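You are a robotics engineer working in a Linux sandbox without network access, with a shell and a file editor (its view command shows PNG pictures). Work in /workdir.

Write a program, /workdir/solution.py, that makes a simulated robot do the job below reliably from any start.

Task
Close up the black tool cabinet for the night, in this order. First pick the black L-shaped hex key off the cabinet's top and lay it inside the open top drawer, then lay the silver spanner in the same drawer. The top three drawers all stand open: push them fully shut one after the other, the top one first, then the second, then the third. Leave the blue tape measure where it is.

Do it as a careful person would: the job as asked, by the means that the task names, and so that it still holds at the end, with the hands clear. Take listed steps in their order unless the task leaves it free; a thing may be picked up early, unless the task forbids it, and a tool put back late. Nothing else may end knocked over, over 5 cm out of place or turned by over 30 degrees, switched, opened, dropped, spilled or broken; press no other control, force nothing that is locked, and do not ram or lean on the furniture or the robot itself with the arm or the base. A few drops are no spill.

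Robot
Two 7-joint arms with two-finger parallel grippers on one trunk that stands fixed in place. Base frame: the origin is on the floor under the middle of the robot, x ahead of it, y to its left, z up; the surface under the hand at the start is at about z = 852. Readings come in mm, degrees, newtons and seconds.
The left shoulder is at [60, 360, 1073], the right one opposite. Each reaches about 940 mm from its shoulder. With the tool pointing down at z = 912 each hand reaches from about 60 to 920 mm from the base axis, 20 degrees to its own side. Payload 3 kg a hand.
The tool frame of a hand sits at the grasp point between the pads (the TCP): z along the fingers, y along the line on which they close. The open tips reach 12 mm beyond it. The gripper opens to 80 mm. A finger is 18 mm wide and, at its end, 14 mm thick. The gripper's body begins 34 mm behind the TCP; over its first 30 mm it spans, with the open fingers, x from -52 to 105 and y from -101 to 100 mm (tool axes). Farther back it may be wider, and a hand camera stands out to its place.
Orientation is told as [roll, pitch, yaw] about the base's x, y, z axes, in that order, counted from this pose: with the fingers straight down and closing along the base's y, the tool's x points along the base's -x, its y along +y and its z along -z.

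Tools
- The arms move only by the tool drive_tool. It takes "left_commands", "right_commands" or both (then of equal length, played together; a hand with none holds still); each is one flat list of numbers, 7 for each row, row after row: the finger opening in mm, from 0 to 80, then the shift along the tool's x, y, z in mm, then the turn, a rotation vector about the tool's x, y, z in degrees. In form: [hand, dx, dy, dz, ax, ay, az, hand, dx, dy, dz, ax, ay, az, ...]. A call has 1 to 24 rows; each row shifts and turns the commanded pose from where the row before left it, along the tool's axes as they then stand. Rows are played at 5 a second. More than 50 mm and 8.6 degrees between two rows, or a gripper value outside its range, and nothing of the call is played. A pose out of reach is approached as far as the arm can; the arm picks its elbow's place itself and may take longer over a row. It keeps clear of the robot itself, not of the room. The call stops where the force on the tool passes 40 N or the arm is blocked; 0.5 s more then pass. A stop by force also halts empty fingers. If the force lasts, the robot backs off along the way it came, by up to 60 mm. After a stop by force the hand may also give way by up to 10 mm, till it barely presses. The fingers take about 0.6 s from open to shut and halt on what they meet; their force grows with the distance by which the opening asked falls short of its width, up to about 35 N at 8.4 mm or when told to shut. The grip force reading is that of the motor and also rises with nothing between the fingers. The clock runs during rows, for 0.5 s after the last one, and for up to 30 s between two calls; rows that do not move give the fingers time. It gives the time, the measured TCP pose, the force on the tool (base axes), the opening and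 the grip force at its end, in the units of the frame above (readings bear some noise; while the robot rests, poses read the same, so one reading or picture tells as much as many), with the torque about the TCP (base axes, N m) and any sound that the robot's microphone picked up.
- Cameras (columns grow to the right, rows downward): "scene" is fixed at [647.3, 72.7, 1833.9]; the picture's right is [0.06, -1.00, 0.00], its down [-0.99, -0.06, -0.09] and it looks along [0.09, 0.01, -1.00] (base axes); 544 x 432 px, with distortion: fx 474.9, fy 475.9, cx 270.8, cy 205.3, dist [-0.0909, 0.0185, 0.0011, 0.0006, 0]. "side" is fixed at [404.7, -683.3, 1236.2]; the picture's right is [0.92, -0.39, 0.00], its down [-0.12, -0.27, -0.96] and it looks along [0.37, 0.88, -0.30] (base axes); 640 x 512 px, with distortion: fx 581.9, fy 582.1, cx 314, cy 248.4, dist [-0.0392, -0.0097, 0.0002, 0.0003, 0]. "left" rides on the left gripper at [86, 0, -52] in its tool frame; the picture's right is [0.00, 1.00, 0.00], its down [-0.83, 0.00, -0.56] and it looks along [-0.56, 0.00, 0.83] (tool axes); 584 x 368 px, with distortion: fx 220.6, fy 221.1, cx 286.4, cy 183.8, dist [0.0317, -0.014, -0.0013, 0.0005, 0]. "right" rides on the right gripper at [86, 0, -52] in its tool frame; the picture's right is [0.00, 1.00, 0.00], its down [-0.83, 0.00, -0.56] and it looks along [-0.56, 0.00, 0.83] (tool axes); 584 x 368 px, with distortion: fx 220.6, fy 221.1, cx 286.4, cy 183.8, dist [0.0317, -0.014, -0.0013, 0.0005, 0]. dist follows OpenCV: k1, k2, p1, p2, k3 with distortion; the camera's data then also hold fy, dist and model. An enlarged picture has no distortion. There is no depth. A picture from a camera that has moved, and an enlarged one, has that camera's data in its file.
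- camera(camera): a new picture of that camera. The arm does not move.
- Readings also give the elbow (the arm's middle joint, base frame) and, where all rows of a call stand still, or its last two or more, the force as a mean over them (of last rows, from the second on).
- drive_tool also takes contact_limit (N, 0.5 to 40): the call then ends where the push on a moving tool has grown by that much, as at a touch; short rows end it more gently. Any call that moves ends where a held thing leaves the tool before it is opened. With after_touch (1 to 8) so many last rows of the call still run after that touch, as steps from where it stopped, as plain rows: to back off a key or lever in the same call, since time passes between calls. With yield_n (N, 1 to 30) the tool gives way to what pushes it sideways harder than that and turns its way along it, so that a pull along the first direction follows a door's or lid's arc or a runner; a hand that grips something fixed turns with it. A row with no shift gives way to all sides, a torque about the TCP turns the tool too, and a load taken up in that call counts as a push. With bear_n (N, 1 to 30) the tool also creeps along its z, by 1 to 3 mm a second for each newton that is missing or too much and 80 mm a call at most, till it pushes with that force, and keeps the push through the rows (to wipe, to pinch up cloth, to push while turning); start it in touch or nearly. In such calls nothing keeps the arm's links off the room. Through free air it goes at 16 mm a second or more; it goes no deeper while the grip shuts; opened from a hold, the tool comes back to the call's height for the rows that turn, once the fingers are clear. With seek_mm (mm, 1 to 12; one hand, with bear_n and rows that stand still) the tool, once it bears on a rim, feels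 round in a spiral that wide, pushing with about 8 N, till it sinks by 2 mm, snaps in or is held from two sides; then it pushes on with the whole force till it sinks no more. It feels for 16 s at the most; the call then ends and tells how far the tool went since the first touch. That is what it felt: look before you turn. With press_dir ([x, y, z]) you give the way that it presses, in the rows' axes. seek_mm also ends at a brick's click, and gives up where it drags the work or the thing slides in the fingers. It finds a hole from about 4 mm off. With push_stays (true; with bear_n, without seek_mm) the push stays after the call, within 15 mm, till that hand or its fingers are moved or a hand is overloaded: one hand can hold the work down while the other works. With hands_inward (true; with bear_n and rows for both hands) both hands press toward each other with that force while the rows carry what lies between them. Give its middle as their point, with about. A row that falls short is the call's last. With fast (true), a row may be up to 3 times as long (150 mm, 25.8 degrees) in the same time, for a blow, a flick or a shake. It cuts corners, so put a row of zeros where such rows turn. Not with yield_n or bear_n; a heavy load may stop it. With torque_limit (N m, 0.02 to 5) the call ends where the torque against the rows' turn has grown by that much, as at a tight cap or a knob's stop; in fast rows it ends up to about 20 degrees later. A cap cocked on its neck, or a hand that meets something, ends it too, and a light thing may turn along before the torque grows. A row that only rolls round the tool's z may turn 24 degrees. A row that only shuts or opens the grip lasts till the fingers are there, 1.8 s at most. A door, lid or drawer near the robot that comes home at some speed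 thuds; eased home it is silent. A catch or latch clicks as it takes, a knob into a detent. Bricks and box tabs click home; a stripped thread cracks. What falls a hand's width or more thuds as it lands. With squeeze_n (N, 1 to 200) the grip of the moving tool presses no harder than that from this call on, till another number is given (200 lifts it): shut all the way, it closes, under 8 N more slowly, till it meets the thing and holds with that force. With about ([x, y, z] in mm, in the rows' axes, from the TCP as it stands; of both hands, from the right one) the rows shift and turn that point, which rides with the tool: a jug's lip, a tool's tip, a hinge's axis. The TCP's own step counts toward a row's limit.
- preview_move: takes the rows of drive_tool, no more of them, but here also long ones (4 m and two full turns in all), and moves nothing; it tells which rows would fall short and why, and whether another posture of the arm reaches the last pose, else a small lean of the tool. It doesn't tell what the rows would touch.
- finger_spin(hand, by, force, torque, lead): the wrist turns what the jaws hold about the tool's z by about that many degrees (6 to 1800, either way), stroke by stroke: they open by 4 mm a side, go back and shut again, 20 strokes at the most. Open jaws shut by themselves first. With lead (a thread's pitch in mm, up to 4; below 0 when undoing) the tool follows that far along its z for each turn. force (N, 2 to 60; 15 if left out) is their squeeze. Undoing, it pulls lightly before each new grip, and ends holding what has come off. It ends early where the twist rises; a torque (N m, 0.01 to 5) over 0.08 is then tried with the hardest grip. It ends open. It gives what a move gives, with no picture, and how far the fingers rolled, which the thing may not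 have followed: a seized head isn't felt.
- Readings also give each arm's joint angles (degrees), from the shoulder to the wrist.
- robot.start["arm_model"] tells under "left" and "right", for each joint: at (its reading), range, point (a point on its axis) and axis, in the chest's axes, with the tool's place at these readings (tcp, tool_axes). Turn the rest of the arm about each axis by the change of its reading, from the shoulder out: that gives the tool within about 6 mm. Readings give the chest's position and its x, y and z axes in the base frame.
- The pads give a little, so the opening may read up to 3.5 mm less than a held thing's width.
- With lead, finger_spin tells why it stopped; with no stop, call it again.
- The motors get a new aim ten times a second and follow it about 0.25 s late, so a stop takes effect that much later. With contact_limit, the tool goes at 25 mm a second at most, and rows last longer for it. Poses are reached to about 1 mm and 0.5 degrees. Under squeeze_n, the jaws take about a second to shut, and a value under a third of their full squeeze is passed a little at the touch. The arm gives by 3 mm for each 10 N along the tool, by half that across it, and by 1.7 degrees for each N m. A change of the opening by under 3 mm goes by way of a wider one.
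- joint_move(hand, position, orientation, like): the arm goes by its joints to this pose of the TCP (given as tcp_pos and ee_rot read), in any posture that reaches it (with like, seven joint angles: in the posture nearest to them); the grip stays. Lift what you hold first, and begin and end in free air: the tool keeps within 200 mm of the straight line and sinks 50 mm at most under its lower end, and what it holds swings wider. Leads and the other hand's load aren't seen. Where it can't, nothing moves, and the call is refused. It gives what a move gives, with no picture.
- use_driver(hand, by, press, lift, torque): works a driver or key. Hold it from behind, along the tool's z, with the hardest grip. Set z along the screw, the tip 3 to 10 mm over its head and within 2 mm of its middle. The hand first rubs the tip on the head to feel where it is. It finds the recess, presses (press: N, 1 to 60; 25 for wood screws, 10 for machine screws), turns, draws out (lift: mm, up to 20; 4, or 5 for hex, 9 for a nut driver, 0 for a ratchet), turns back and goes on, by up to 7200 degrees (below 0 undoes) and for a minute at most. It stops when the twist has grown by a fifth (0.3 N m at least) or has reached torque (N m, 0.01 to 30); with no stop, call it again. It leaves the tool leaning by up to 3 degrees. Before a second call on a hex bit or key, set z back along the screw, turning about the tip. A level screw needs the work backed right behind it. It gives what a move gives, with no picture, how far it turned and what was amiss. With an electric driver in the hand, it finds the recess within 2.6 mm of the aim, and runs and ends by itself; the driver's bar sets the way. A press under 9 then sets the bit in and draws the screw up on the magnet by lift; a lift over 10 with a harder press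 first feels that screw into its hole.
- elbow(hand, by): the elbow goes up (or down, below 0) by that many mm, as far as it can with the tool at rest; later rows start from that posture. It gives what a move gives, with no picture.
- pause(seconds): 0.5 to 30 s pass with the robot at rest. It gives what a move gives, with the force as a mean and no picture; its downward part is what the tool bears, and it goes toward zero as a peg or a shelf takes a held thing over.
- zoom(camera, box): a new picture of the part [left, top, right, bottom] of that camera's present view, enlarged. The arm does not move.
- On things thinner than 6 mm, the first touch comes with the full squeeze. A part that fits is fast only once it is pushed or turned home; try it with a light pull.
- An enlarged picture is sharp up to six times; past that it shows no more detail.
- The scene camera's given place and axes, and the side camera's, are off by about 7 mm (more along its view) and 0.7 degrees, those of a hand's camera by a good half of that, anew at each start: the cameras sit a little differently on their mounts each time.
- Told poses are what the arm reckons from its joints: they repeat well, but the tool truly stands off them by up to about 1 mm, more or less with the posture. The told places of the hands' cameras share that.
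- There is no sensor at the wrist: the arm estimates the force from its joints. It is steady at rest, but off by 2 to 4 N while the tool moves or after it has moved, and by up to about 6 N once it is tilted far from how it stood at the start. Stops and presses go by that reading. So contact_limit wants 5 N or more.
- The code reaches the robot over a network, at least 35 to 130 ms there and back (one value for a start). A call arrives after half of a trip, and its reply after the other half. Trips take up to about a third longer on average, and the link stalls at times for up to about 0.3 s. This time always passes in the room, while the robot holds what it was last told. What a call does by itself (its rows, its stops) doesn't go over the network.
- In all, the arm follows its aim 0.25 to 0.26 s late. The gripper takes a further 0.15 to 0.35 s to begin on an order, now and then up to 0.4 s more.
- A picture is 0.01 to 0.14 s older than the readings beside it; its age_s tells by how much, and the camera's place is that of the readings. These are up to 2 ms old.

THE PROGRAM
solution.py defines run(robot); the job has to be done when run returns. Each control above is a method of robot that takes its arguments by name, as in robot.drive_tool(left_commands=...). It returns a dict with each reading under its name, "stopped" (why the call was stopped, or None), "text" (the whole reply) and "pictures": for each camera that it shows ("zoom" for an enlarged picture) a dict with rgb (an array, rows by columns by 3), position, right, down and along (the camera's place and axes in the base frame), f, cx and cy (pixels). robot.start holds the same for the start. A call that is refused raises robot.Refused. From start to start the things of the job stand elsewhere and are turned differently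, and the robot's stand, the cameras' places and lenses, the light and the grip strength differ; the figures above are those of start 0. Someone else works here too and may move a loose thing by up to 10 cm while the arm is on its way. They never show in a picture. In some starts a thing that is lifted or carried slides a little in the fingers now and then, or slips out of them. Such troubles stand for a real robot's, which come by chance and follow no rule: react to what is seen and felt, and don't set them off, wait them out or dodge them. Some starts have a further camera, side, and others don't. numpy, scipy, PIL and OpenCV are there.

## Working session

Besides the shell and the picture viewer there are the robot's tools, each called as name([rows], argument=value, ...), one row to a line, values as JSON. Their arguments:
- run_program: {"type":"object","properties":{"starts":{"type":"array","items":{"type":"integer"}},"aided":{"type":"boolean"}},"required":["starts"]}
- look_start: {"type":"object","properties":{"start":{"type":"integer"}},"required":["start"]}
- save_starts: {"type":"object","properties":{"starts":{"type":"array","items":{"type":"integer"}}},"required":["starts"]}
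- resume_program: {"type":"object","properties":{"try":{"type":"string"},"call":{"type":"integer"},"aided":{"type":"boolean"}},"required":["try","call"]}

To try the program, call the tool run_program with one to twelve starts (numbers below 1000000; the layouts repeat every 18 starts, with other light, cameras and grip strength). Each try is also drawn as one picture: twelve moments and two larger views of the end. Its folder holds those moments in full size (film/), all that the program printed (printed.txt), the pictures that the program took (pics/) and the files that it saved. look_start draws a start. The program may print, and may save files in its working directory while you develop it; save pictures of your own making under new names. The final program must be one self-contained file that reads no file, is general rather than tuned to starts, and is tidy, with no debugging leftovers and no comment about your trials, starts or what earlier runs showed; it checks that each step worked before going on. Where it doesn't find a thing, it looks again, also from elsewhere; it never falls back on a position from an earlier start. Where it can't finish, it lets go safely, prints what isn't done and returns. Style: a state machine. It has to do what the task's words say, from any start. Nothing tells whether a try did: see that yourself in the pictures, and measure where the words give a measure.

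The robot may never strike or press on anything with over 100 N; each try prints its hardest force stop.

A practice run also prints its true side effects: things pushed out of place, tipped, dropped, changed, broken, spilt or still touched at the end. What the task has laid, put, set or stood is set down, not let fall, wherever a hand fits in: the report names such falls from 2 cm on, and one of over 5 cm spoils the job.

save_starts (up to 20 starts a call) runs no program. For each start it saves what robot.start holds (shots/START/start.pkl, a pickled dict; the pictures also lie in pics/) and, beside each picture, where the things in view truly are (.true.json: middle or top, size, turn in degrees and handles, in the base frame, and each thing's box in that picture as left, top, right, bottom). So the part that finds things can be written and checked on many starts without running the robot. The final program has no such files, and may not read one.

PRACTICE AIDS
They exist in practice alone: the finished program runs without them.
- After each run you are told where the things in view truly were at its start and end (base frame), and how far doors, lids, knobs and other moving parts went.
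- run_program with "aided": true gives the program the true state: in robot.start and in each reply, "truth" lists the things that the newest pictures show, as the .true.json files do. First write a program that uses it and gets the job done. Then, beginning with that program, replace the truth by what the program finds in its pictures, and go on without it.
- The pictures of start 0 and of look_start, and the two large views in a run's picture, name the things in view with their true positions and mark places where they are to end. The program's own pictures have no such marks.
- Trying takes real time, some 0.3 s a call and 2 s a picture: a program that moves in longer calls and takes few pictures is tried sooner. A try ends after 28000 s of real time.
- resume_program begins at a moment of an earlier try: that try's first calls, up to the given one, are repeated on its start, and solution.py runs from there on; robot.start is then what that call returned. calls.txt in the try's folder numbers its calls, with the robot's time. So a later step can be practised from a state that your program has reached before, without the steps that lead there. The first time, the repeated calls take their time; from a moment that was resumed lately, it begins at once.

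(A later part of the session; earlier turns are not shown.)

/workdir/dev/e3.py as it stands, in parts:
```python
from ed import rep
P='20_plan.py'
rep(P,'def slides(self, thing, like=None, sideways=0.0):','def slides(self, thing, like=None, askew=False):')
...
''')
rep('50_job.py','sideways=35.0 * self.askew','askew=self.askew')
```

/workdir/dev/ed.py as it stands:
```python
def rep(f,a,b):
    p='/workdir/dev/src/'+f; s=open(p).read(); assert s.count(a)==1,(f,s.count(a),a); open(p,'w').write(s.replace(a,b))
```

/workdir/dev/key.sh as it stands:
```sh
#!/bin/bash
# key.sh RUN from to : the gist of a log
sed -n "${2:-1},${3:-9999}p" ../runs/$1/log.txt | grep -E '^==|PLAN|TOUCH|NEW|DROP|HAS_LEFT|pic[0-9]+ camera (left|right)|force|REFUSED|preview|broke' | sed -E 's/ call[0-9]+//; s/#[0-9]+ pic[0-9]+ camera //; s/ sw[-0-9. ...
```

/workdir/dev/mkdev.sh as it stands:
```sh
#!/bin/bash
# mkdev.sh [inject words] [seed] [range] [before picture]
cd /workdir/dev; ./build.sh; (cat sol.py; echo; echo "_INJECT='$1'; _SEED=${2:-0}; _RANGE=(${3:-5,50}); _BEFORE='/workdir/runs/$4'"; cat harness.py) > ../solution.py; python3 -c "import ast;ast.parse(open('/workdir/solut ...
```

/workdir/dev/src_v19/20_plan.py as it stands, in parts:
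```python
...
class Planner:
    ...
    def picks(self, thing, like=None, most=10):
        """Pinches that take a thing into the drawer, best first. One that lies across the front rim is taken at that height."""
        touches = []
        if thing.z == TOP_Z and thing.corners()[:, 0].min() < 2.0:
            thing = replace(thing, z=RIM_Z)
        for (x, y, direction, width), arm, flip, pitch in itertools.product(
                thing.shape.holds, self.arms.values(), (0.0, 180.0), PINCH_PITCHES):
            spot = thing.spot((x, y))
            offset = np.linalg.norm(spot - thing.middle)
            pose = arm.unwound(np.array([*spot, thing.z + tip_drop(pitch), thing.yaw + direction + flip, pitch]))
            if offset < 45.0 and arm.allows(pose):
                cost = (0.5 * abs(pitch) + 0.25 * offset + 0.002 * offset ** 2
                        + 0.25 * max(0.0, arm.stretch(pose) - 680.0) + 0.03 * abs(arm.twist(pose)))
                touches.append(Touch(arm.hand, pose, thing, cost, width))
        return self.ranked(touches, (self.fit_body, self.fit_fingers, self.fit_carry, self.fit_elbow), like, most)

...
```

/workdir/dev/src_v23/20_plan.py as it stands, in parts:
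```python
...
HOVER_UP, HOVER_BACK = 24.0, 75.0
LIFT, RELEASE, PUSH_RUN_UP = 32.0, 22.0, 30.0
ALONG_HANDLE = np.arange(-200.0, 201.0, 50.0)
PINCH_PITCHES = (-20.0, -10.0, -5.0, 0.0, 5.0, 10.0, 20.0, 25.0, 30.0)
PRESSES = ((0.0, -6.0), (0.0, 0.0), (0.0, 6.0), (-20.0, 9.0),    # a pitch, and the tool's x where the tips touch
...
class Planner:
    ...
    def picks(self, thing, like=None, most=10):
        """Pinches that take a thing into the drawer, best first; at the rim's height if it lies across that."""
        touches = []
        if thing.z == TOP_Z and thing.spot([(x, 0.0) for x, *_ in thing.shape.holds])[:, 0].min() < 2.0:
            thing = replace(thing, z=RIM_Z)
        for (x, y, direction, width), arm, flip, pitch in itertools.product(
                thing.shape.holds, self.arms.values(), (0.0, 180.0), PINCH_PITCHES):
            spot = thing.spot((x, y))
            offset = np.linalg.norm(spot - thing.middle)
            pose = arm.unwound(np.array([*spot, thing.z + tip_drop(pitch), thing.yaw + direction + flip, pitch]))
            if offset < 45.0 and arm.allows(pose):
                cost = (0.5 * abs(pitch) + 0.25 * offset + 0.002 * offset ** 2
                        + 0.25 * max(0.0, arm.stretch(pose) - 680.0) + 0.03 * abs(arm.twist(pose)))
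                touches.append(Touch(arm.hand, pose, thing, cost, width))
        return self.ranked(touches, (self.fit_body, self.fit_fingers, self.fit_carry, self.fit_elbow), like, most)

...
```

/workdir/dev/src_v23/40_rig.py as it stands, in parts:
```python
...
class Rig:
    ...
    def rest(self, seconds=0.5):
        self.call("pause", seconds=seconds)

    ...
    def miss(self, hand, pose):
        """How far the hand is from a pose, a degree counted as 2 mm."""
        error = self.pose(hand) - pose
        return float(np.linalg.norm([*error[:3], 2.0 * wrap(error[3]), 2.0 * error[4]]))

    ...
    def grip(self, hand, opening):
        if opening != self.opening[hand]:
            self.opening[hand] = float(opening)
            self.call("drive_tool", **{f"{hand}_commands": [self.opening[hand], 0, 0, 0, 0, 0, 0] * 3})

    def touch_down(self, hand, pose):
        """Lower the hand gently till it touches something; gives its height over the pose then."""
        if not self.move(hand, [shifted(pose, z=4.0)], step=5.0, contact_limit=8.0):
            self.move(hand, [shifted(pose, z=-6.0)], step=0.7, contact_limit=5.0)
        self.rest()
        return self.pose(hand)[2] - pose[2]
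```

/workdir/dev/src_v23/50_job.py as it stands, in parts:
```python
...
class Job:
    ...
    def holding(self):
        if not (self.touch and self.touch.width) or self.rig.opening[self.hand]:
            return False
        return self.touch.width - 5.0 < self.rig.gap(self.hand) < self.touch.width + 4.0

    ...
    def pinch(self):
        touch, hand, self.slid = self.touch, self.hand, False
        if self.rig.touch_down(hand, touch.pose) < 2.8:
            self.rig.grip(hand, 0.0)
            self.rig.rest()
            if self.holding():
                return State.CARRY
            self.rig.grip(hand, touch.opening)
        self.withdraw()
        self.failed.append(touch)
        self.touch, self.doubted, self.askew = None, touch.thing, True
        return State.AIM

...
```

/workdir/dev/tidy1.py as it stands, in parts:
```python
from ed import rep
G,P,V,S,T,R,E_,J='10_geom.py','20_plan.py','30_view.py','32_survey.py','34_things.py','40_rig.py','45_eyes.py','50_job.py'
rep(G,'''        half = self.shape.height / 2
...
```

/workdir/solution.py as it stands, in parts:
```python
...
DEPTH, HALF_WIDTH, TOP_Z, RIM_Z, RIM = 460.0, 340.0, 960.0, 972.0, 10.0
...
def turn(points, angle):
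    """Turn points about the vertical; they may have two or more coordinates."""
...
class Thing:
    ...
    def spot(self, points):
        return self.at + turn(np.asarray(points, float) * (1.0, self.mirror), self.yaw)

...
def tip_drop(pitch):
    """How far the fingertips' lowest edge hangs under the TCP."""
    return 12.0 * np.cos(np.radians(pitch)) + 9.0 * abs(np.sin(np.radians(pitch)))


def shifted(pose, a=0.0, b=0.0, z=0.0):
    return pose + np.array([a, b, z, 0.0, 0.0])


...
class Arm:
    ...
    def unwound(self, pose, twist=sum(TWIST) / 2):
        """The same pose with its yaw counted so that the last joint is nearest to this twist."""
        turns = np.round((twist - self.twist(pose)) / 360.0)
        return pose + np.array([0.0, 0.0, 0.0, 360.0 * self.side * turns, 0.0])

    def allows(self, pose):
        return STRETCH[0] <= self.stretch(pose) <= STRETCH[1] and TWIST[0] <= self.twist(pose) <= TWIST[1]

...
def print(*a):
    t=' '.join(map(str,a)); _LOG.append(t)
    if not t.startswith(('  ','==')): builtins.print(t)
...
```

```bash
cd /workdir/dev; python3 rain.py 033 | tail -50; n=$(grep -n "== RECOVER" ../runs/033_start17/log.txt | tail -1 | cut -d: -f1); sed -n "$n,\$p" ../runs/033_start17/log.txt | cut -c1-210; grep -n -B12 -A6 "force on" ../runs/033_start4/log.txt | cut -c1-210
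```

```text
033_start0 L85 key ('34 134 971', '-170') OK AP AI AI PI CA 
033_start0 L137 key ('31 101 972', '-175') OK AP WI SE AP AI PI CA 
033_start10 L110 key ('30 166 971', '155') OK AP AI PI CA 
033_start10 L146 key ('41 162 970', '172') OK AP AI PI CA 
033_start12 L100 key ('34 19 954', '1') OK AP AI PI CA 
033_start12 L212 ner ('-48 -75 856', '71') OK AP AI SL AI AP AI SL AI AP AI SL AI AP AI SL AI AP AI PI CA 
033_start12 L355 ner ('-31 79 862', '96') OK AP AI AP WI SE AP AI PI CA 
033_start17 L168 ner ('21 24 971', '-41') OK AP AI PI CA 
033_start17 L206 ner ('-13 -28 856', '-76') OK SE AP WI SE AP AI SL AI AP AI PI CA 
033_start17 L312 ner ('15 163 971', '-70') OK SE AP AI PI CA 
033_start20 L63 key ('-82 230 857', '139') OK AP AI SL AI SE AP AI SL AI AP AI SL AI AP AI PI CA 
033_start20 L280 ner ('-102 212 856', '69') OK AP AI SL AI AP AI SL AI AP AI SL AI AP AI SL AI AP AI AP AI SL AI AP AI PI CA 
033_start20 L511 ner ('13 -147 972', '35') OK AP AI PI CA 
033_start20 L545 ner ('-31 -72 861', '101') OK AP WI SE AP AI PI CA 
033_start21 L247 ner ('-73 -101 856', '75') OK AP AI SL AI AP AI AP WI SE AP AI PI CA 
033_start4 L330 ner ('26 -75 969', '71') OK AP AI PI CA 
033_start4 L367 ner ('-17 -16 934', '1') OK AP AI SL AI SE AP AI PI CA 
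033_start4 L436 ner ('-91 -27 856', '-23') OK AP AI PI AI AP AI SL AI AP AI PI CA stops1
033_start6 L57 key ('22 -39 970', '124') OK SE AP AI PI CA 
033_start6 L250 ner ('-108 -160 856', '-69') OK AP AI AP AI AP AI SL AI AP AI SL AI AP AI PI CA 
033_start6 L363 ner ('-43 -103 856', '-112') OK AP AI SL AI AP AI SL AI AP AI AP WI SE AP AI PI CA 
{('key', 'flat', True): 14, ('key', 'odd', True): 6, ('ner', 'flat', True): 13, ('ner', 'odd', True): 7}
== RECOVER t388 call249
  #250 t389 r 3 p[-139.2 159.8 1004.3 102.0 -0.4] F[2 -1 0] g35.0 q[17 16 5 107 -2 56 -34]   
  #251 t392 r 9 p[-139.4 159.4 1103.1 102.0 -0.4] F[0 0 -1] g35.0 q[17 12 6 99 -1 69 -34]   
  #252 t394 r 3 p[-139.6 159.4 1103.1 102.0 -0.4] F[-0 -0 -0] g80.1 q[17 12 6 99 -1 69 -34]   
  #254 pic25 camera right key[-218 -53 857]y162 ner[15 163 971]y-70
  FIND spanner s0.1 [-40 231] 39 z852 err[-85.8 -26.7] 109.0
  FIND None
  FIND None
  FIND None
== SEEK t395 call254
  #255 t398 r J p[-122.2 62.0 1123.1 84.6 -0.5] F[1 -0 -0] g80.1 q[14 -3 2 114 0 68 -24] dq[-2 -0 2 0 0 -0 -0]  
  #256 t399 r J p[-105.2 -35.0 1142.9 67.2 -0.3] F[0 0 1] g80.1 q[10 -16 -1 126 0 70 -14] dq[1 -0 -1 0 0 -0 -0]  
  #257 t400 r J p[-88.5 -131.8 1163.0 49.9 -0.3] F[1 1 0] g80.1 q[-1 -28 -0 133 -0 74 -6] dq[0 -0 -0 0 -0 -0 0]  
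  #258 t401 r J p[-71.6 -228.9 1182.9 32.5 -0.1] F[1 1 -1] g80.1 q[-14 -36 -0 136 0 80 -2] dq[-0 -0 -0 0 -0 -0 -0]  
  #259 t402 r J p[-54.5 -326.1 1203.3 15.1 -0.1] F[0 0 1] g80.1 q[-29 -40 -1 136 -0 84 0] dq[1 -0 -1 0 -0 -0 0]  
  #261 pic26 zoom scene key[-218 -53 857]y162 ner[15 163 971]y-70
  FIND tape measure s1.5 [250 -10] 180 z960 err[1.0 -2.8] -0.0
  FIND spanner s3.4 [17 169] 288 z960 err[-5.1 4.4] -1.8
== APPROACH t403 call261
  PLAN pick right [17 169 984 108 0] sw0.0 open39.0 cost4 -> [-139 160 864 108 0] n3 0.8s
  #262 t406 r J p[-40.1 -226.4 1178.9 33.9 0.4] F[0 0 0] g80.1 q[-16 -30 -0 133 -0 78 -5] dq[1 0 -0 -0 -0 0 0]  
  #263 t408 r J p[-25.9 -127.5 1154.9 52.3 0.0] F[1 -2 0] g80.1 q[-6 -18 -0 126 -0 72 -14] dq[0 -0 -0 0 -0 -0 0]  
  #264 t409 r J p[-11.5 -28.4 1131.2 71.2 0.1] F[1 -0 1] g80.1 q[-1 -4 2 115 -0 70 -25] dq[-2 -0 2 0 -0 -0 -0]  
  #265 t410 r J p[2.9 69.9 1107.0 89.8 0.2] F[0 0 2] g80.1 q[6 11 0 99 -0 70 -38] dq[-0 0 1 -0 -0 0 -0]  
  #266 t412 r J p[18.0 168.4 1082.8 108.0 -0.0] F[1 -2 0] g80.1 q[10 29 1 76 -1 75 -52] dq[-1 -0 1 0 -1 -0 0]  
== AIM t413 call267
  #268 pic27 camera right key[-218 -53 857]y162 ner[15 163 971]y-70
  CAB [1.1 1.5 -0.0 79.4] doubt [0.6 0.5 0.1 1.2] [19, 6] [-1.8 0.5 -3.4 0.3 -0.2 0.2]
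  FIND None
  FIND spanner s2.4 [15 166] 290 z960 err[-2.9 1.3] -0.2
  PLAN pick right [15 166 984 110 0] sw0.0 open39.0 cost4 -> [-139 160 864 108 0] n3 0.7s
  #270 t417 r 3 p[17.4 169.5 1083.1 108.0 -0.0] F[0 -1 -0] g38.6 q[10 29 1 76 -1 75 -52]   
  #271 t420 r 9 p[15.0 165.4 1007.5 110.0 0.0] F[2 -0 1] g38.6 q[9 30 2 85 -1 65 -54]   
  #273 pic28 camera right key[-218 -53 857]y162 ner[15 163 971]y-70
  HAS_LEFT False spanner s2.4 [15 166] 290 z972 err[-2.9 1.3] -0.2
== PINCH t421 call273
  #274 t422 r 4 p[14.9 165.6 987.9 110.0 0.0] F[2 -1 1] g38.6 q[9 32 2 85 -1 63 -54]   
  #275 t426 r 15 p[15.3 165.9 977.4 110.0 0.0] F[1 1 2] g38.6 q[9 32 2 86 -1 61 -54]   
  TOUCH -6.4 F[1.3 0.6 2.1]
  #277 t429 r 3 p[4.4 163.7 977.0 108.7 0.3] F[-25 -17 4] g14.3 q[10 32 2 88 -1 62 -52]   
== CARRY t430 call278
  #279 t431 r 6 p[4.3 163.7 977.0 107.9 0.2] F[1 -2 0] g14.0 q[10 31 2 88 -1 61 -51]  stopped in row 4 (right hand): the force on the tool passed its limit at 48 N  
== PUT_BACK t431 call279
  #280 t432 r 4 p[4.0 163.0 980.6 106.7 0.8] F[1 0 -0] g13.4 q[10 31 2 88 -1 62 -50]  stopped in row 4 (right hand): the force on the tool passed its limit at 49 N  
== GIVE_UP t432 call280
== PUT_BACK t432 call280
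  #281 t434 r 3 p[4.3 162.7 981.3 105.8 1.0] F[4 1 -4] g13.2 q[10 31 1 88 -1 62 -49]  stopped in row 3 (right hand): the force on the tool passed its limit at 40 N  
  #282 t435 r 23 p[4.1 162.7 981.3 105.4 1.1] F[2 -0 -0] g12.9 q[10 31 1 88 -2 62 -48]  stopped in row 3 (right hand): CONTACT 
  TOUCH 117.1 F[4.2 1.6 -1.0]
  #284 t437 r 1 p[4.2 162.7 981.3 105.8 0.9] F[2 0 -3] g13.2 q[10 31 1 88 -1 62 -49]   
  #285 t438 r 3 p[3.2 162.4 982.3 106.8 1.0] F[2 -1 -1] g35.3 q[10 31 2 88 -2 62 -50]   
  #286 t441 r 9 p[2.8 163.5 1080.7 106.9 1.0] F[0 0 -0] g35.3 q[10 27 2 80 -2 74 -50]   
  #287 t442 r 3 p[2.7 163.6 1080.4 106.9 1.0] F[0 0 -0] g80.1 q[10 27 2 80 -2 74 -50]   
  #289 t446 r J p[-8.8 66.2 1105.0 88.5 0.9] F[-0 -1 1] g80.1 q[8 10 -1 101 -0 70 -36] dq[1 0 -1 -0 0 0 -0]  
  #290 t447 r J p[-20.9 -31.3 1129.6 70.2 0.8] F[1 1 0] g80.1 q[6 -5 -4 116 -1 70 -23] dq[4 0 -4 -0 -0 0 0]  
  #291 t448 r J p[-31.7 -129.5 1153.6 51.5 0.4] F[1 0 1] g80.1 q[-5 -19 -1 127 -0 73 -12] dq[1 0 -1 -0 -0 0 0]  
  #292 t450 r J p[-43.5 -227.8 1179.1 33.4 -0.2] F[1 1 0] g80.1 q[-16 -31 -1 134 -0 78 -4] dq[1 -0 -1 0 -0 -0 0]  
  #293 t451 r J p[-55.3 -325.5 1203.2 15.1 -0.2] F[1 0 0] g80.1 q[-29 -40 -1 136 -0 84 0] dq[1 -0 -1 0 -0 -0 0]  
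Not done: the spanner isn't laid in the drawer; the top drawer isn't shut; the second drawer isn't shut; the third drawer isn't shut.
460-  CAB [0.7 -2.7 0.2 2.2] doubt [0.3 0.6 0.1 1.1] [26, 26] [-0.1 -0.9 -4.7 0.1 -0.2 0.0]
461-  FIND spanner s2.6 [-91 -29] 335 z852 err[0.5 -1.7] -1.6
462-  FIND hex key s3.1 [-116 101] 19 z852 err[0.8 -5.1] 1.2
463-  PLAN pick left [-79 -34 864 -25 0] sw0.0 open39.0 cost16 -> [-86 -160 864 -30 0] n3 0.3s
464-  #354 t521 l 3 p[-80.0 -34.1 962.8 -24.2 0.0] F[1 2 -2] g39.2 q[36 27 1 97 -0 56 13]   
465-  #355 t523 l 9 p[-79.1 -34.5 888.1 -25.1 0.0] F[1 -0 -2] g39.2 q[35 33 1 99 -1 48 12]   
466-  #357 pic39 camera left key[-76 139 857]y18 ner[-91 -27 856]y-23
467-  HAS_LEFT False spanner s2.6 [-91 -29] 335 z852 err[0.5 -1.7] -1.6
468-== PINCH t524 call357
469-  #358 t526 l 5 p[-78.8 -33.8 867.9 -24.6 0.1] F[1 1 -2] g39.2 q[35 35 1 99 -1 46 12]   
470-  #359 t529 l 15 p[-78.8 -34.1 864.3 -24.6 0.1] F[1 2 -2] g39.2 q[35 36 1 99 -1 46 12]  stopped in row 11 (left hand): CONTACT 
471-  TOUCH 0.3 F[1.0 2.9 -2.2]
472:  #361 t531 l 3 p[-78.7 -34.4 865.3 -25.1 -0.1] F[-0 0 0] g13.5 q[35 36 1 99 -1 46 12]  stopped in row 1 (left hand): the force on the tool passed its limit at 40 N  
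473-  #363 t534 l 3 p[-79.1 -34.4 864.6 -25.2 0.0] F[0 -1 -2] g38.8 q[35 36 1 99 -1 46 12]   
474-  #364 t536 l 11 p[-79.0 -34.4 995.3 -25.1 0.0] F[2 1 -1] g38.8 q[35 25 2 95 -1 60 12]   
475-  #365 t538 l 3 p[-79.2 -34.4 995.2 -25.2 0.0] F[1 1 -1] g80.0 q[35 25 2 95 -1 60 12]   
476-== AIM t539 call366
477-  #367 pic40 camera left key[-76 139 857]y18 ner[-91 -28 856]y-24
478-  CAB [0.7 -2.7 0.2 2.2] doubt [0.3 0.6 0.1 1.1] [26, 26] [-0.0 -0.9 -4.7 0.1 -0.2 0.0]
```

```bash
cd /workdir/dev; sed -n 1,45p src/10_geom.py; grep -n "def finger_spheres" -A12 src/10_geom.py; grep -n "def tip_drop" -A5 src/10_geom.py; grep -n "def solids" -A14 src/10_geom.py
```

```text
# ---------------------------------------------------------------- the robot and the things

HANDS = ("left", "right")
SIDE = {"left": 1.0, "right": -1.0}
WRIST_BACK, WRIST_OUT = 207.0, 88.0      # the wrist centre, behind the TCP and off the tool's axis
UPPER_ARM, FOREARM, ELBOW_KINKS = 326.6, 392.8, (14.6, 12.1)
STRETCH = (300.0, 711.0)                 # usable distances from the shoulder to the wrist centre
TWIST = (-190.0, 100.0)                  # usable angles of the last joint
TOOL_DOWN = np.diag([-1.0, 1.0, -1.0])

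DEPTH, HALF_WIDTH, TOP_Z, RIM_Z, RIM = 460.0, 340.0, 960.0, 972.0, 10.0
FLOOR_Z, WALL_Z, PANEL_Z, HANDLE_Z = 852.0, 909.0, 930.0, 924.0    # of the top drawer
HALF_DRAWER, HALF_PANEL, HALF_HANDLE = 303.0, 318.0, 295.0
PANEL, HANDLE, HANDLE_ROOT, LIP, DRAWER_STEP = 21.0, 32.5, 3.0, 24.0, 93.5
RUNNER = 360.0                           # how far a drawer may be drawn out
DRAWERS = ("top", "second", "third")
TRAVEL_Z = 1110.0


@dataclass(frozen=True)
class Shape:
    """A loose thing: rectangles (x0, x1, y0, y1) in its own frame, and where the fingers can get at it."""
    name: str
    parts: tuple
    height: float
    balance: tuple = (0.0, 0.0)
    holds: tuple = ()                    # (x, y, direction of the bar, its width)


KEY = Shape("hex key", ((-4.5, 104.5, -4.5, 4.5), (-4.5, 4.5, 4.5, 40.5)), 9.0, (37.0, 6.0),
            tuple((x, 0.0, 0.0, 9.0) for x in (4, 24, 34, 44, 56, 68, 80, 94))
            + ((0.0, 26.0, 90.0, 9.0), (0.0, 32.0, 90.0, 9.0)))
SPANNER = Shape("spanner", ((-65.0, 58.0, -7.0, 7.0), (58.0, 87.0, -15.0, 15.0), (-87.0, -65.0, -11.0, 11.0)),
                9.0, (2.0, 0.0), tuple((x, 0.0, 0.0, 13.0) for x in (-68, -52, -39, -26, -13, 0, 13, 26, 42, 64)))
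TAPE = Shape("tape measure", ((-37.0, 37.0, -18.0, 18.0),), 67.0)


def turn(points, angle):
    """Turn points about the vertical; they may have two or more coordinates."""
    points = np.array(points, float)
    c, s = np.cos(np.radians(angle)), np.sin(np.radians(angle))
    x, y = points[..., 0].copy(), points[..., 1].copy()
    points[..., 0], points[..., 1] = c * x - s * y, s * x + c * y
    return points

131:def finger_spheres(opening):
132-    half = opening / 2
133-    return np.array([ball for side in (-1, 1) for ball in (
134-        balls((-7, 0, 7), side * (half + np.array([2, 7, 12])), (10, 4, -2), 2.0)
135-        + balls((-5, 5), (side * (half + 12),), (-9,), 5.0)
136-        + balls((-5, 5), (side * (half + 17),), (-18,), 5.5)
137-        + balls((-5, 5), (side * (half + 20),), (-28,), 6.0))])
138-
139-
140-def tool_axes(pose):
141-    """The tool's x, y and z as columns."""
142-    cy, sy = np.cos(np.radians(pose[3])), np.sin(np.radians(pose[3]))
143-    cp, sp = np.cos(np.radians(pose[4])), np.sin(np.radians(pose[4]))
156:def tip_drop(pitch):
157-    """How far the fingertips' lowest edge hangs under the TCP."""
158-    return 12.0 * np.cos(np.radians(pitch)) + 9.0 * abs(np.sin(np.radians(pitch)))
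159-
160-
161-def shifted(pose, a=0.0, b=0.0, z=0.0):
111:    def solids(self):
112-        boxes = (box(*part, self.z, self.z + self.shape.height) for part in self.shape.parts)
113-        return [[*self.spot(each[:2]), *each[2:6], self.yaw] for each in boxes]
114-
115-    def spheres(self):
116-        radius = 4.0
117-        points = self.spot([point for x0, x1, y0, y1 in self.shape.parts for point in itertools.product(
118-            np.linspace(x0 + radius, x1 - radius, int((x1 - x0) / 8) + 1),
119-            np.linspace(y0 + radius, y1 - radius, int((y1 - y0) / 8) + 1))])
120-        return np.c_[points, np.full(len(points), self.z + self.shape.height / 2), np.full(len(points), radius)]
121-
122-
123-BODY = np.array(
124-    balls((-10, 10), np.linspace(-92, 92, 15), (-44,), 10.0)
125-    + balls((-17, 17), np.linspace(-91, 91, 11), (-62, -80, -98), 12.0)
--
224:    def solids(self):
225-        """The cabinet, and the space behind and beside it, where other furniture stands."""
226-        return [box(0.0, DEPTH, -HALF_WIDTH, HALF_WIDTH, 0.0, TOP_Z),
227-                box(0.0, RIM, -HALF_WIDTH, HALF_WIDTH, TOP_Z - 20.0, RIM_Z + 1.0),
228-                box(DEPTH - RIM, DEPTH + 500.0, -2000.0, 2000.0, 0.0, 2500.0),
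229-                box(-HANDLE, 0.0, -HALF_HANDLE, HALF_HANDLE, 0.0, HANDLE_Z - 3 * DRAWER_STEP),
230-                *(box(0.0, DEPTH, side * (HALF_WIDTH - RIM), side * HALF_WIDTH, TOP_Z - 20.0, RIM_Z + 1.0)
231-                  for side in (-1, 1)),
232-                *(box(-20.0, DEPTH, side * 600.0, side * 2000.0, 0.0, 2500.0) for side in (-1, 1)),
233-                *(solid for index in range(3) for solid in self.drawer_solids(index))]
234-
235-
236-class Arm:
237-    """One arm's kinematics in the cabinet's frame: quick estimates of its reach, and its full postures."""
238-
```

```bash
cd /workdir/dev; python3 - <<'EOF'
from ed import rep
rep('20_plan.py','''LIFT, RELEASE, PUSH_RUN_UP = 32.0, 22.0, 30.0
''','''LIFT, RELEASE, PUSH_RUN_UP = 32.0, 22.0, 30.0
PROBE = 6.0                               # how far below a planned pose the hand feels for a touch
''')
rep('20_plan.py','''        """Pinches that take a thing into the drawer, best first; at the rim's height if it lies across that."""
''','''        """Pinches that take a thing into the drawer, best first.

        A thing that lies across the rim is taken at that height, and fingers astride the rim stay above it.
        """
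''')
rep('20_plan.py','''            spot = thing.spot((x, y))
            offset = np.linalg.norm(spot - thing.middle)
            pose = arm.unwound(np.array([*spot, thing.z + tip_drop(pitch), thing.yaw + direction + flip, pitch]))
            if offset < 45.0 and arm.allows(pose):
                cost = (0.5 * abs(pitch) + 0.25 * offset + 0.002 * offset ** 2
''','''            spot, yaw = thing.spot((x, y)), thing.yaw + direction + flip
            offset, sweep = np.linalg.norm(spot - thing.middle), np.abs(turn((1.0, 0.0), yaw)) @ (11.0, 20.0)
            astride = thing.z == RIM_Z and -sweep < spot[0] < RIM + sweep
            pose = arm.unwound(np.array([*spot, thing.z + tip_drop(pitch) + PROBE * astride, yaw, pitch]))
            if offset < 45.0 and arm.allows(pose):
                cost = (0.5 * abs(pitch) + 0.25 * offset + 0.002 * offset ** 2 + 6.0 * astride
''')
rep('40_rig.py','shifted(pose, z=-6.0)','shifted(pose, z=-PROBE)')
rep('50_job.py','''        touch, hand, self.slid = self.touch, self.hand, False
        if self.rig.touch_down(hand, touch.pose) < 2.8:
            self.rig.grip(hand, 0.0)
            self.rig.rest()
            if self.holding():
''','''        """Shut the fingers on it; if that drags the hand aside, they have caught something fixed."""
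        touch, hand, self.slid = self.touch, self.hand, False
        if self.rig.touch_down(hand, touch.pose) < 2.8:
            pose = self.rig.pose(hand)
            self.rig.grip(hand, 0.0)
            self.rig.rest()
            if self.holding() and self.rig.miss(hand, pose) < 6.0:
''')
EOF
./build.sh; python3 lint.py
cat > tdrag.py <<'EOF'
import glob,re,os,numpy as np
out=[]
for d in sorted(glob.glob('/workdir/runs/0*')):
    if not os.path.exists(d+'/log.txt'): continue
    L=open(d+'/log.txt').read().split('\n')
    for i,l in enumerate(L):
        if l.startswith('== CARRY') and 'TOUCH' in L[i-2]:
            p=[np.array(re.search(r' p\[(.*?)\]',x).group(1).split(),float) for x in (L[i-3],L[i-1])]
            e=p[1]-p[0]; out.append((np.linalg.norm([*e[:3],2*e[3],2*e[4]]),os.path.basename(d),i))
out.sort(); print(len(out),[round(out[int(q*len(out))][0],1) for q in (.5,.9,.97)]); print(out[-8:])
EOF
python3 tdrag.py; ./mkdev.sh "resume noshut spanner" 0 "5,50" 033_start17/pics/$(ls ../runs/033_start17/pics | grep scene.png | sed -n 2p | cut -d. -f1); grep "^_INJ" ../solution.py
```

```text
attrs never read set()
1840 lines; over 120: 0 max 120
303 [np.float64(0.2), np.float64(1.0), np.float64(1.0)]
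[(np.float64(1.0440306508910555), '026_start13', 375), (np.float64(1.0488088481701388), '026_start1', 133), (np.float64(1.1704699910719445), '026_start1', 262), (np.float64(1.2124355652981962), '017_start4', 154), (np.float64(1.2206555615733754), '017_start6', 149), (np.float64(1.2369316876853187), '017_start3', 217), (np.float64(1.5264337522473617), '017_start57', 269), (np.float64(11.442464769445438), '033_start17', 352)]
_INJECT='resume noshut spanner'; _SEED=0; _RANGE=(5,50); _BEFORE='/workdir/runs/033_start17/pics/011_scene'
```

```bash
cd /workdir/dev; python3 - <<'EOF'
from ed import rep
rep('50_job.py','self.rig.miss(hand, pose) < 6.0:','self.rig.miss(hand, pose) < 4.0:')
EOF
./mkdev.sh "resume noshut spanner" 0 "5,50" 033_start17/pics/011_scene
```

```text
(no output)
```

resume_program(try="033_start17", call=253, aided=true)

```text
start 17: the program ran to its end; ended at 578 s after 126 calls; force stops 0; side effects: none; picture: runs/034_start17/film.png
truly, at the start (base frame, mm): large hex key middle [808.0, -348.0, 965.0], turned 24.0 degrees; top tool cabinet drawer inside top [623.0, -340.0, 852.0], turned -135.0 degrees; spanner middle [696.0, -588.0, 964.0], turned -56.0 degrees; top tool cabinet drawer middle [559.0, -277.0, 872.0], slid to 220.0 (shut 0.0, open 375.0); second tool cabinet drawer middle [644.0, -361.0, 779.0], slid to 100.0 (shut 0.0, open 375.0); third tool cabinet drawer middle [644.0, -361.0, 685.0], slid to 100.0 (shut 0.0, open 375.0)
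truly, at the end (base frame, mm): large hex key middle [432.0, -222.0, 857.0], turned 117.0 degrees; top tool cabinet drawer inside top [568.0, -285.0, 852.0], turned -135.0 degrees; spanner middle [551.0, -213.0, 856.0], turned -111.0 degrees; top tool cabinet drawer middle [504.0, -221.0, 872.0], slid to 298.4 (shut 0.0, open 375.0); second tool cabinet drawer middle [644.0, -361.0, 779.0], slid to 100.0 (shut 0.0, open 375.0); third tool cabinet drawer middle [644.0, -361.0, 685.0], slid to 100.0 (shut 0.0, open 375.0)
truly, parts that move: top tool cabinet drawer slides from 0 (shut) to 375 (open) mm: 220 at the start, 219.9 to 298.5 on the way, 298.4 at the end; second tool cabinet drawer slides from 0 (shut) to 375 (open) mm: 100 at the start, 100 to 100 on the way, 100 at the end; third tool cabinet drawer slides from 0 (shut) to 375 (open) mm: 100 at the start, 100 to 100 on the way, 100 at the end; fourth tool cabinet drawer slides from 0 (shut) to 375 (open) mm: 0 at the start, 0 to 0 on the way, 0 at the end
['stopped', 'text', 't', 'left_tcp_pos', 'left_ee_rot', 'left_wrist_force', 'left_mean force', 'left_moment', 'left_finger_gap', 'left_gripper_force', 'left_joint angles', 'left_elbow', 'right_tcp_pos', 'right_ee_rot', 'right_wrist_force', 'right_mean force', 'right_moment', 'right_finger_gap', 'right_gripper_force', 'right_joint angles', 'right_elbow', 'chest position', 'chest axes', 'truth', 'pictures', 'arm_model'] []
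Not done: the top drawer isn't shut; the second drawer isn't shut; the third drawer isn't shut.
LOCA SURV SEEK APPR AIM PINC CARR LAY RECO APPR AIM PINC CARR RECO APPR AIM PINC CARR LAY CONF STOP
```

```bash
cd /workdir/dev; ./key.sh 034_start17 1 420 260; ./key.sh 033_start20 60 520 200 | head -90
```

```text
LOCATE
SURVEY | right key[-213 -57 857]y162 ner[20 159 971]y-70
SEEK
APPROACH | PLAN pick right [16 169 990 109 0] open39.0 cost10 -> [-140 160 864 108 0] n3 0.9s
AIM | right key[-216 -55 857]y162 ner[17 160 971]y-70 | PLAN pick right [16 164 990 110 0] open39.0 cost10 -> [-140 160 864 108 0] n3 0.8s | right key[-216 -55 857]y162 ner[16 161 971]y-70 | HAS_LEFT False spanner s2.4 [16 164] 290 z972 err[-3.4 1.3] -0.2
PINCH | TOUCH -6.3
CARRY
LAY | TOUCH 6.4
RECOVER | right key[-216 -55 857]y162 ner[-144 153 856]y-73
APPROACH | PLAN pick left [-145 158 864 -72 0] open39.0 cost6 -> [-140 0 864 -72 0] n3 0.6s
AIM | left key[-216 -55 857]y162 ner[-144 153 856]y-73 | PLAN pick left [-144 153 864 -74 0] open39.0 cost6 -> [-140 0 864 -72 0] n3 0.9s | left key[-216 -55 857]y162 ner[-144 153 856]y-73 | HAS_LEFT False spanner s2.9 [-144 153] 286 z852 err[-0.0 0.3] -0.8
PINCH | TOUCH 0.7
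CARRY
RECOVER | left key[-216 -55 857]y162 ner[-145 152 856]y-80
APPROACH | PLAN pick right [-145 152 864 99 0] open39.0 cost9 -> [-140 40 864 114 0] n3 0.8s
AIM | right key[-216 -55 857]y162 ner[-145 152 856]y-80 | PLAN pick right [-146 157 864 101 0] open39.0 cost9 -> [-140 40 864 114 0] n3 1.0s | right key[-216 -55 857]y162 ner[-145 152 856]y-80 | HAS_LEFT False spanner s4.0 [-146 157] 281 z852 err[-5.4 -0.7] 0.
PINCH | TOUCH 0.5
CARRY
LAY | TOUCH 0.5
CONFIRM | right key[-216 -55 857]y162 ner[-138 35 856]y-66
STOP

 | DROP at a-4 step13
RECOVER | left key[-82 230 857]y139 ner[239 55 964]y9
APPROACH | PLAN SLIDE left [57 318 981 -90 0] open0.0 cost7 -> [102 251 981 -90 0] n1 3.6s
AIM | left key[-82 230 857]y139 ner[239 55 964]y9 | PLAN SLIDE left [57 318 981 -90 0] open0.0 cost8 -> [102 216 981 -90 0] n1 2.6s
SLIDE | TOUCH 0.8
AIM | left key[-84 231 857]y139 ner[238 57 964]y9
SEEK
APPROACH | PLAN SLIDE left [-64 189 873 -10 0] open0.0 cost25 -> [-93 166 873 -32 0] n1 14.0s
AIM | left key[-85 232 857]y139 ner[237 58 964]y9 | PLAN SLIDE left [-62 187 873 -11 0] open0.0 cost92 -> [-84 154 873 -11 0] n1 2.9s
SLIDE | TOUCH 0.3
AIM | left key[-101 206 857]y138 ner[238 58 964]y9
APPROACH | PLAN SLIDE right [-66 163 873 19 0] open0.0 cost38 -> [-88 133 873 19 0] n1 4.0s
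AIM | right key[-100 206 857]y138 ner[238 58 964]y9 | PLAN SLIDE right [-66 160 873 19 0] open0.0 cost39 -> [-88 133 873 19 0] n1 2.1s
SLIDE | TOUCH 0.4
AIM | right key[-123 177 857]y137 ner[237 54 964]y9
APPROACH | PLAN pick left [-99 180 864 -42 0] open35.0 cost11 -> [-71 0 864 -12 0] n3 0.7s
AIM | left key[-123 179 857]y137 ner[237 56 964]y9 | PLAN pick left [-102 186 864 -42 0] open35.0 cost16 -> [-71 0 864 -12 0] n3 0.3s | left key[-123 179 857]y137 ner[237 56 964]y9 | HAS_LEFT False he
PINCH | TOUCH 0.2
CARRY
LAY | TOUCH 0.5
CONFIRM | left key[-86 -16 857]y168 ner[237 56 964]y9
APPROACH | PLAN SLIDE right [199 61 984 204 40] open0.0 cost55 -> [84 -7 984 204 40] n1 2.8s
AIM | right key[-86 -16 857]y168 ner[237 56 964]y9 | PLAN SLIDE right [186 47 984 204 30] open0.0 cost48 -> [73 -8 984 204 30] n1 2.4s
SLIDE | TOUCH -2.6
AIM | right key[-85 -17 857]y168 ner[124 0 964]y10
APPROACH | PLAN pick right [122 -0 973 10 -5] open39.0 cost20 -> [-94 120 865 42 -5] n3 1.3s
AIM | right key[-85 -16 857]y168 ner[124 1 964]y10 | PLAN pick right [124 10 973 10 -10] open39.0 cost22 -> [-90 120 865 42 -10] n3 0.3s | right key[-86 -7 857]y168 ner[123 10 964]y10 | HAS_LEFT False
PINCH | TOUCH 0.2
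CARRY | DROP at a-34 step17
RECOVER | right key[-86 -7 857]y168 ner[-102 212 856]y69
APPROACH | PLAN SLIDE left [-119 165 873 -156 0] open0.0 cost150 -> [-103 128 873 -136 0] n1 4.8s
AIM | left key[-86 -7 857]y168 ner[-102 212 856]y69 | PLAN SLIDE left [-123 161 873 -157 0] open0.0 cost145 -> [-106 136 873 -138 0] n1 1.3s
SLIDE | TOUCH 0.0
AIM | left key[-86 -7 857]y168 ner[-101 193 856]y84
APPROACH | PLAN SLIDE right [-96 207 873 39 0] open0.0 cost48 -> [-76 111 873 -5 0] n1 3.2s
AIM | right key[-86 -7 857]y168 ner[-101 193 856]y84 | PLAN SLIDE right [-95 197 873 40 0] open0.0 cost120 -> [-92 179 873 27 0] n1 1.5s
SLIDE | TOUCH -2.8
AIM | right key[-86 -7 857]y168 ner[-99 179 856]y82
APPROACH | PLAN SLIDE left [-106 149 873 -142 0] open0.0 cost48 -> [-133 158 873 -186 0] n1 4.7s
AIM | left key[-86 -7 857]y168 ner[-99 179 856]y82 | PLAN SLIDE left [-106 138 873 -143 0] open0.0 cost46 -> [-137 150 873 -187 0] n1 1.8s
SLIDE | TOUCH -2.3
AIM | left key[-86 -7 857]y168 ner[-118 184 856]y67
APPROACH | PLAN SLIDE right [-120 183 873 156 0] open0.0 cost31 -> [-106 209 873 134 0] n1 3.5s
AIM | right key[-86 -7 857]y168 ner[-118 184 856]y67 | PLAN SLIDE right [-119 183 873 156 0] open0.0 cost33 -> [-106 209 873 134 0] n1 1.5s
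SLIDE | TOUCH -2.6
AIM | right key[-86 -7 857]y168 ner[-110 207 856]y62
APPROACH | PLAN SLIDE right [-107 211 873 46 0] open0.0 cost35 -> [-86 141 873 24 0] n1 2.8s
AIM | right key[-86 -7 857]y168 ner[-110 207 856]y62 | PLAN SLIDE left [-122 183 873 -163 0] open0.0 cost39 -> [-126 157 873 -185 0] n1 3.5s
APPROACH | PLAN SLIDE left [-122 183 873 -163 0] open0.0 cost39 -> [-126 157 873 -185 0] n1 2.4s
AIM | left key[-86 -7 857]y168 ner[-110 207 856]y62 | PLAN SLIDE left [-125 182 873 -163 0] open0.0 cost37 -> [-126 157 873 -185 0] n1 1.0s
SLIDE | TOUCH -2.5
AIM | left key[-86 -7 857]y168 ner[-107 180 856]y50
APPROACH | PLAN pick right [-101 189 864 49 0] open39.0 cost30 -> [-85 -120 864 30 0] n3 0.8s
AIM | right key[-86 -7 857]y168 ner[-107 180 856]y50 | PLAN pick right [-99 189 864 49 0] open39.0 cost30 -> [-85 -120 864 30 0] n3 0.2s | right key[-86 -7 857]y168 ner[-107 180 856]y50 | HAS_LEFT Fal
PINCH | TOUCH 0.2
CARRY | DROP at a5 step34
RECOVER | right key[-86 -7 857]y168 ner[13 -147 972]y35
```

```bash
cd /workdir/dev; sed -n 60,100p ../runs/033_start20/log.txt | cut -c1-170; ls ../runs/033_start20/pics | grep png | sed -n 8,14p
```

```text
  #46 t63 l J p[66.0 194.0 1003.7 27.5 -0.1] F[1 0 -2] g8.0 q[21 36 -1 76 0 68 48] dq[0 -0 -1 0 0 -0 -0]  
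  #47 t66 l 13 p[-74.0 160.0 1004.6 -17.9 0.0] F[2 -1 -0] g23.1 q[20 15 8 109 -2 56 12]   
  #49 t69 l 3 p[-73.9 159.9 1004.5 -17.9 0.0] F[1 -1 -0] g0.0 q[20 15 8 109 -2 56 12]   
  DROP at a-4 step13
== RECOVER t70 call50
  #51 t72 l 3 p[-73.9 159.9 1004.5 -17.9 0.0] F[1 -1 -0] g31.1 q[20 15 8 109 -2 56 12]   
  #52 t74 l 9 p[-73.7 159.3 1102.9 -17.9 0.1] F[0 0 -1] g31.1 q[20 11 9 100 -2 70 12]   
  #53 t76 l 3 p[-73.7 159.2 1102.8 -17.9 0.1] F[1 0 -1] g80.1 q[20 11 9 100 -2 70 12]   
  #55 pic5 camera left key[-82 230 857]y139 ner[239 55 964]y9
  FIND hex key s0.8 [-108 274] 320 z852 err[23.8 -10.5] -179.1
  FIND tape measure s1.5 [256 118] 180 z960 err[-2.4 1.4] 0.2
  FIND None
  FIND hex key s2.1 [23 318] -0 z960 err[-40.3 -143.3] -138.8
== APPROACH t77 call55
  PLAN SLIDE left [57 318 981 -90 0] sw0.0 open0.0 cost7 -> [102 251 981 -90 0] n1 3.6s
  #56 t83 l J p[-30.2 212.1 1095.0 -41.9 0.1] F[1 -1 -0] g80.1 q[21 14 2 97 -0 70 -20] dq[-1 0 2 -0 -0 0 0]  
  #57 t84 l J p[13.6 265.0 1087.7 -66.2 0.0] F[-0 -2 0] g80.1 q[14 19 2 91 -1 71 -49] dq[-2 0 2 -0 -1 0 0]  
  #58 t86 l J p[57.0 317.6 1080.3 -90.2 0.1] F[0 -0 -0] g80.1 q[8 25 3 83 -2 72 -78] dq[-3 0 3 -0 -2 0 1]  
== AIM t87 call59
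  #60 pic6 camera left key[-82 230 857]y139 ner[239 55 964]y9
  CAB [-1.0 10.1 0.1 1.3] doubt [0.8 4.9 0.2 1.6] [24, 12] [3.2 -2.9 3.7 0.0 0.0 -0.2]
  FIND None
  FIND None
  FIND None
  PLAN SLIDE left [57 318 981 -90 0] sw0.0 open0.0 cost8 -> [102 216 981 -90 0] n1 2.6s
  #62 t92 l 3 p[55.5 318.8 1080.3 -90.0 0.1] F[-0 -0 0] g0.0 q[8 25 3 83 -2 72 -78]   
  #63 t94 l 9 p[57.1 318.2 1004.3 -90.0 0.1] F[-0 -1 1] g0.0 q[10 28 1 90 -1 63 -78]   
== SLIDE t95 call64
  #65 t97 l 4 p[57.2 317.5 984.8 -90.0 0.1] F[1 -0 1] g0.0 q[10 29 1 91 -1 60 -78]   
  #66 t99 l 15 p[57.0 317.4 981.8 -90.0 -0.4] F[2 -0 1] g0.0 q[10 29 1 91 -0 60 -79]  stopped in row 10 (left hand): CONTACT 
  TOUCH 0.8 F[1.9 -0.3 0.4]
  #68 t101 l 1 p[57.1 317.9 981.7 -89.9 0.1] F[2 -2 2] g0.0 q[10 29 1 91 -1 60 -78]   
  #69 t106 l 19 p[101.9 215.7 980.9 -90.4 0.1] F[1 1 0] g0.0 q[16 44 3 66 -2 70 -71]   
  #71 t109 l 9 p[102.1 215.3 1079.8 -90.4 0.1] F[2 -1 -2] g0.0 q[16 44 3 52 -2 84 -71]   
  #72 t111 l 3 p[101.9 215.1 1080.0 -90.4 0.1] F[1 0 -1] g80.1 q[16 44 3 52 -2 84 -71]   
== AIM t112 call73
  #74 pic7 camera left key[-84 231 857]y139 ner[238 57 964]y9
  CAB [-0.5 9.4 -0.0 1.6] doubt [0.6 4.8 0.1 1.7] [25, 17] [3.0 -2.7 3.7 0.1 0.1 -0.2]
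  FIND tape measure s1.4 [258 123] 10 z960 err[-7.1 -0.2] -170.0
  FIND spanner s0.6 [125 42] 6 z960 err[-113.1 2.2] -2.8
  FIND None
038_left.png
044_left.png
068_left.png
074_left.png
092_left.png
101_zoom.png
102_zoom.png
```

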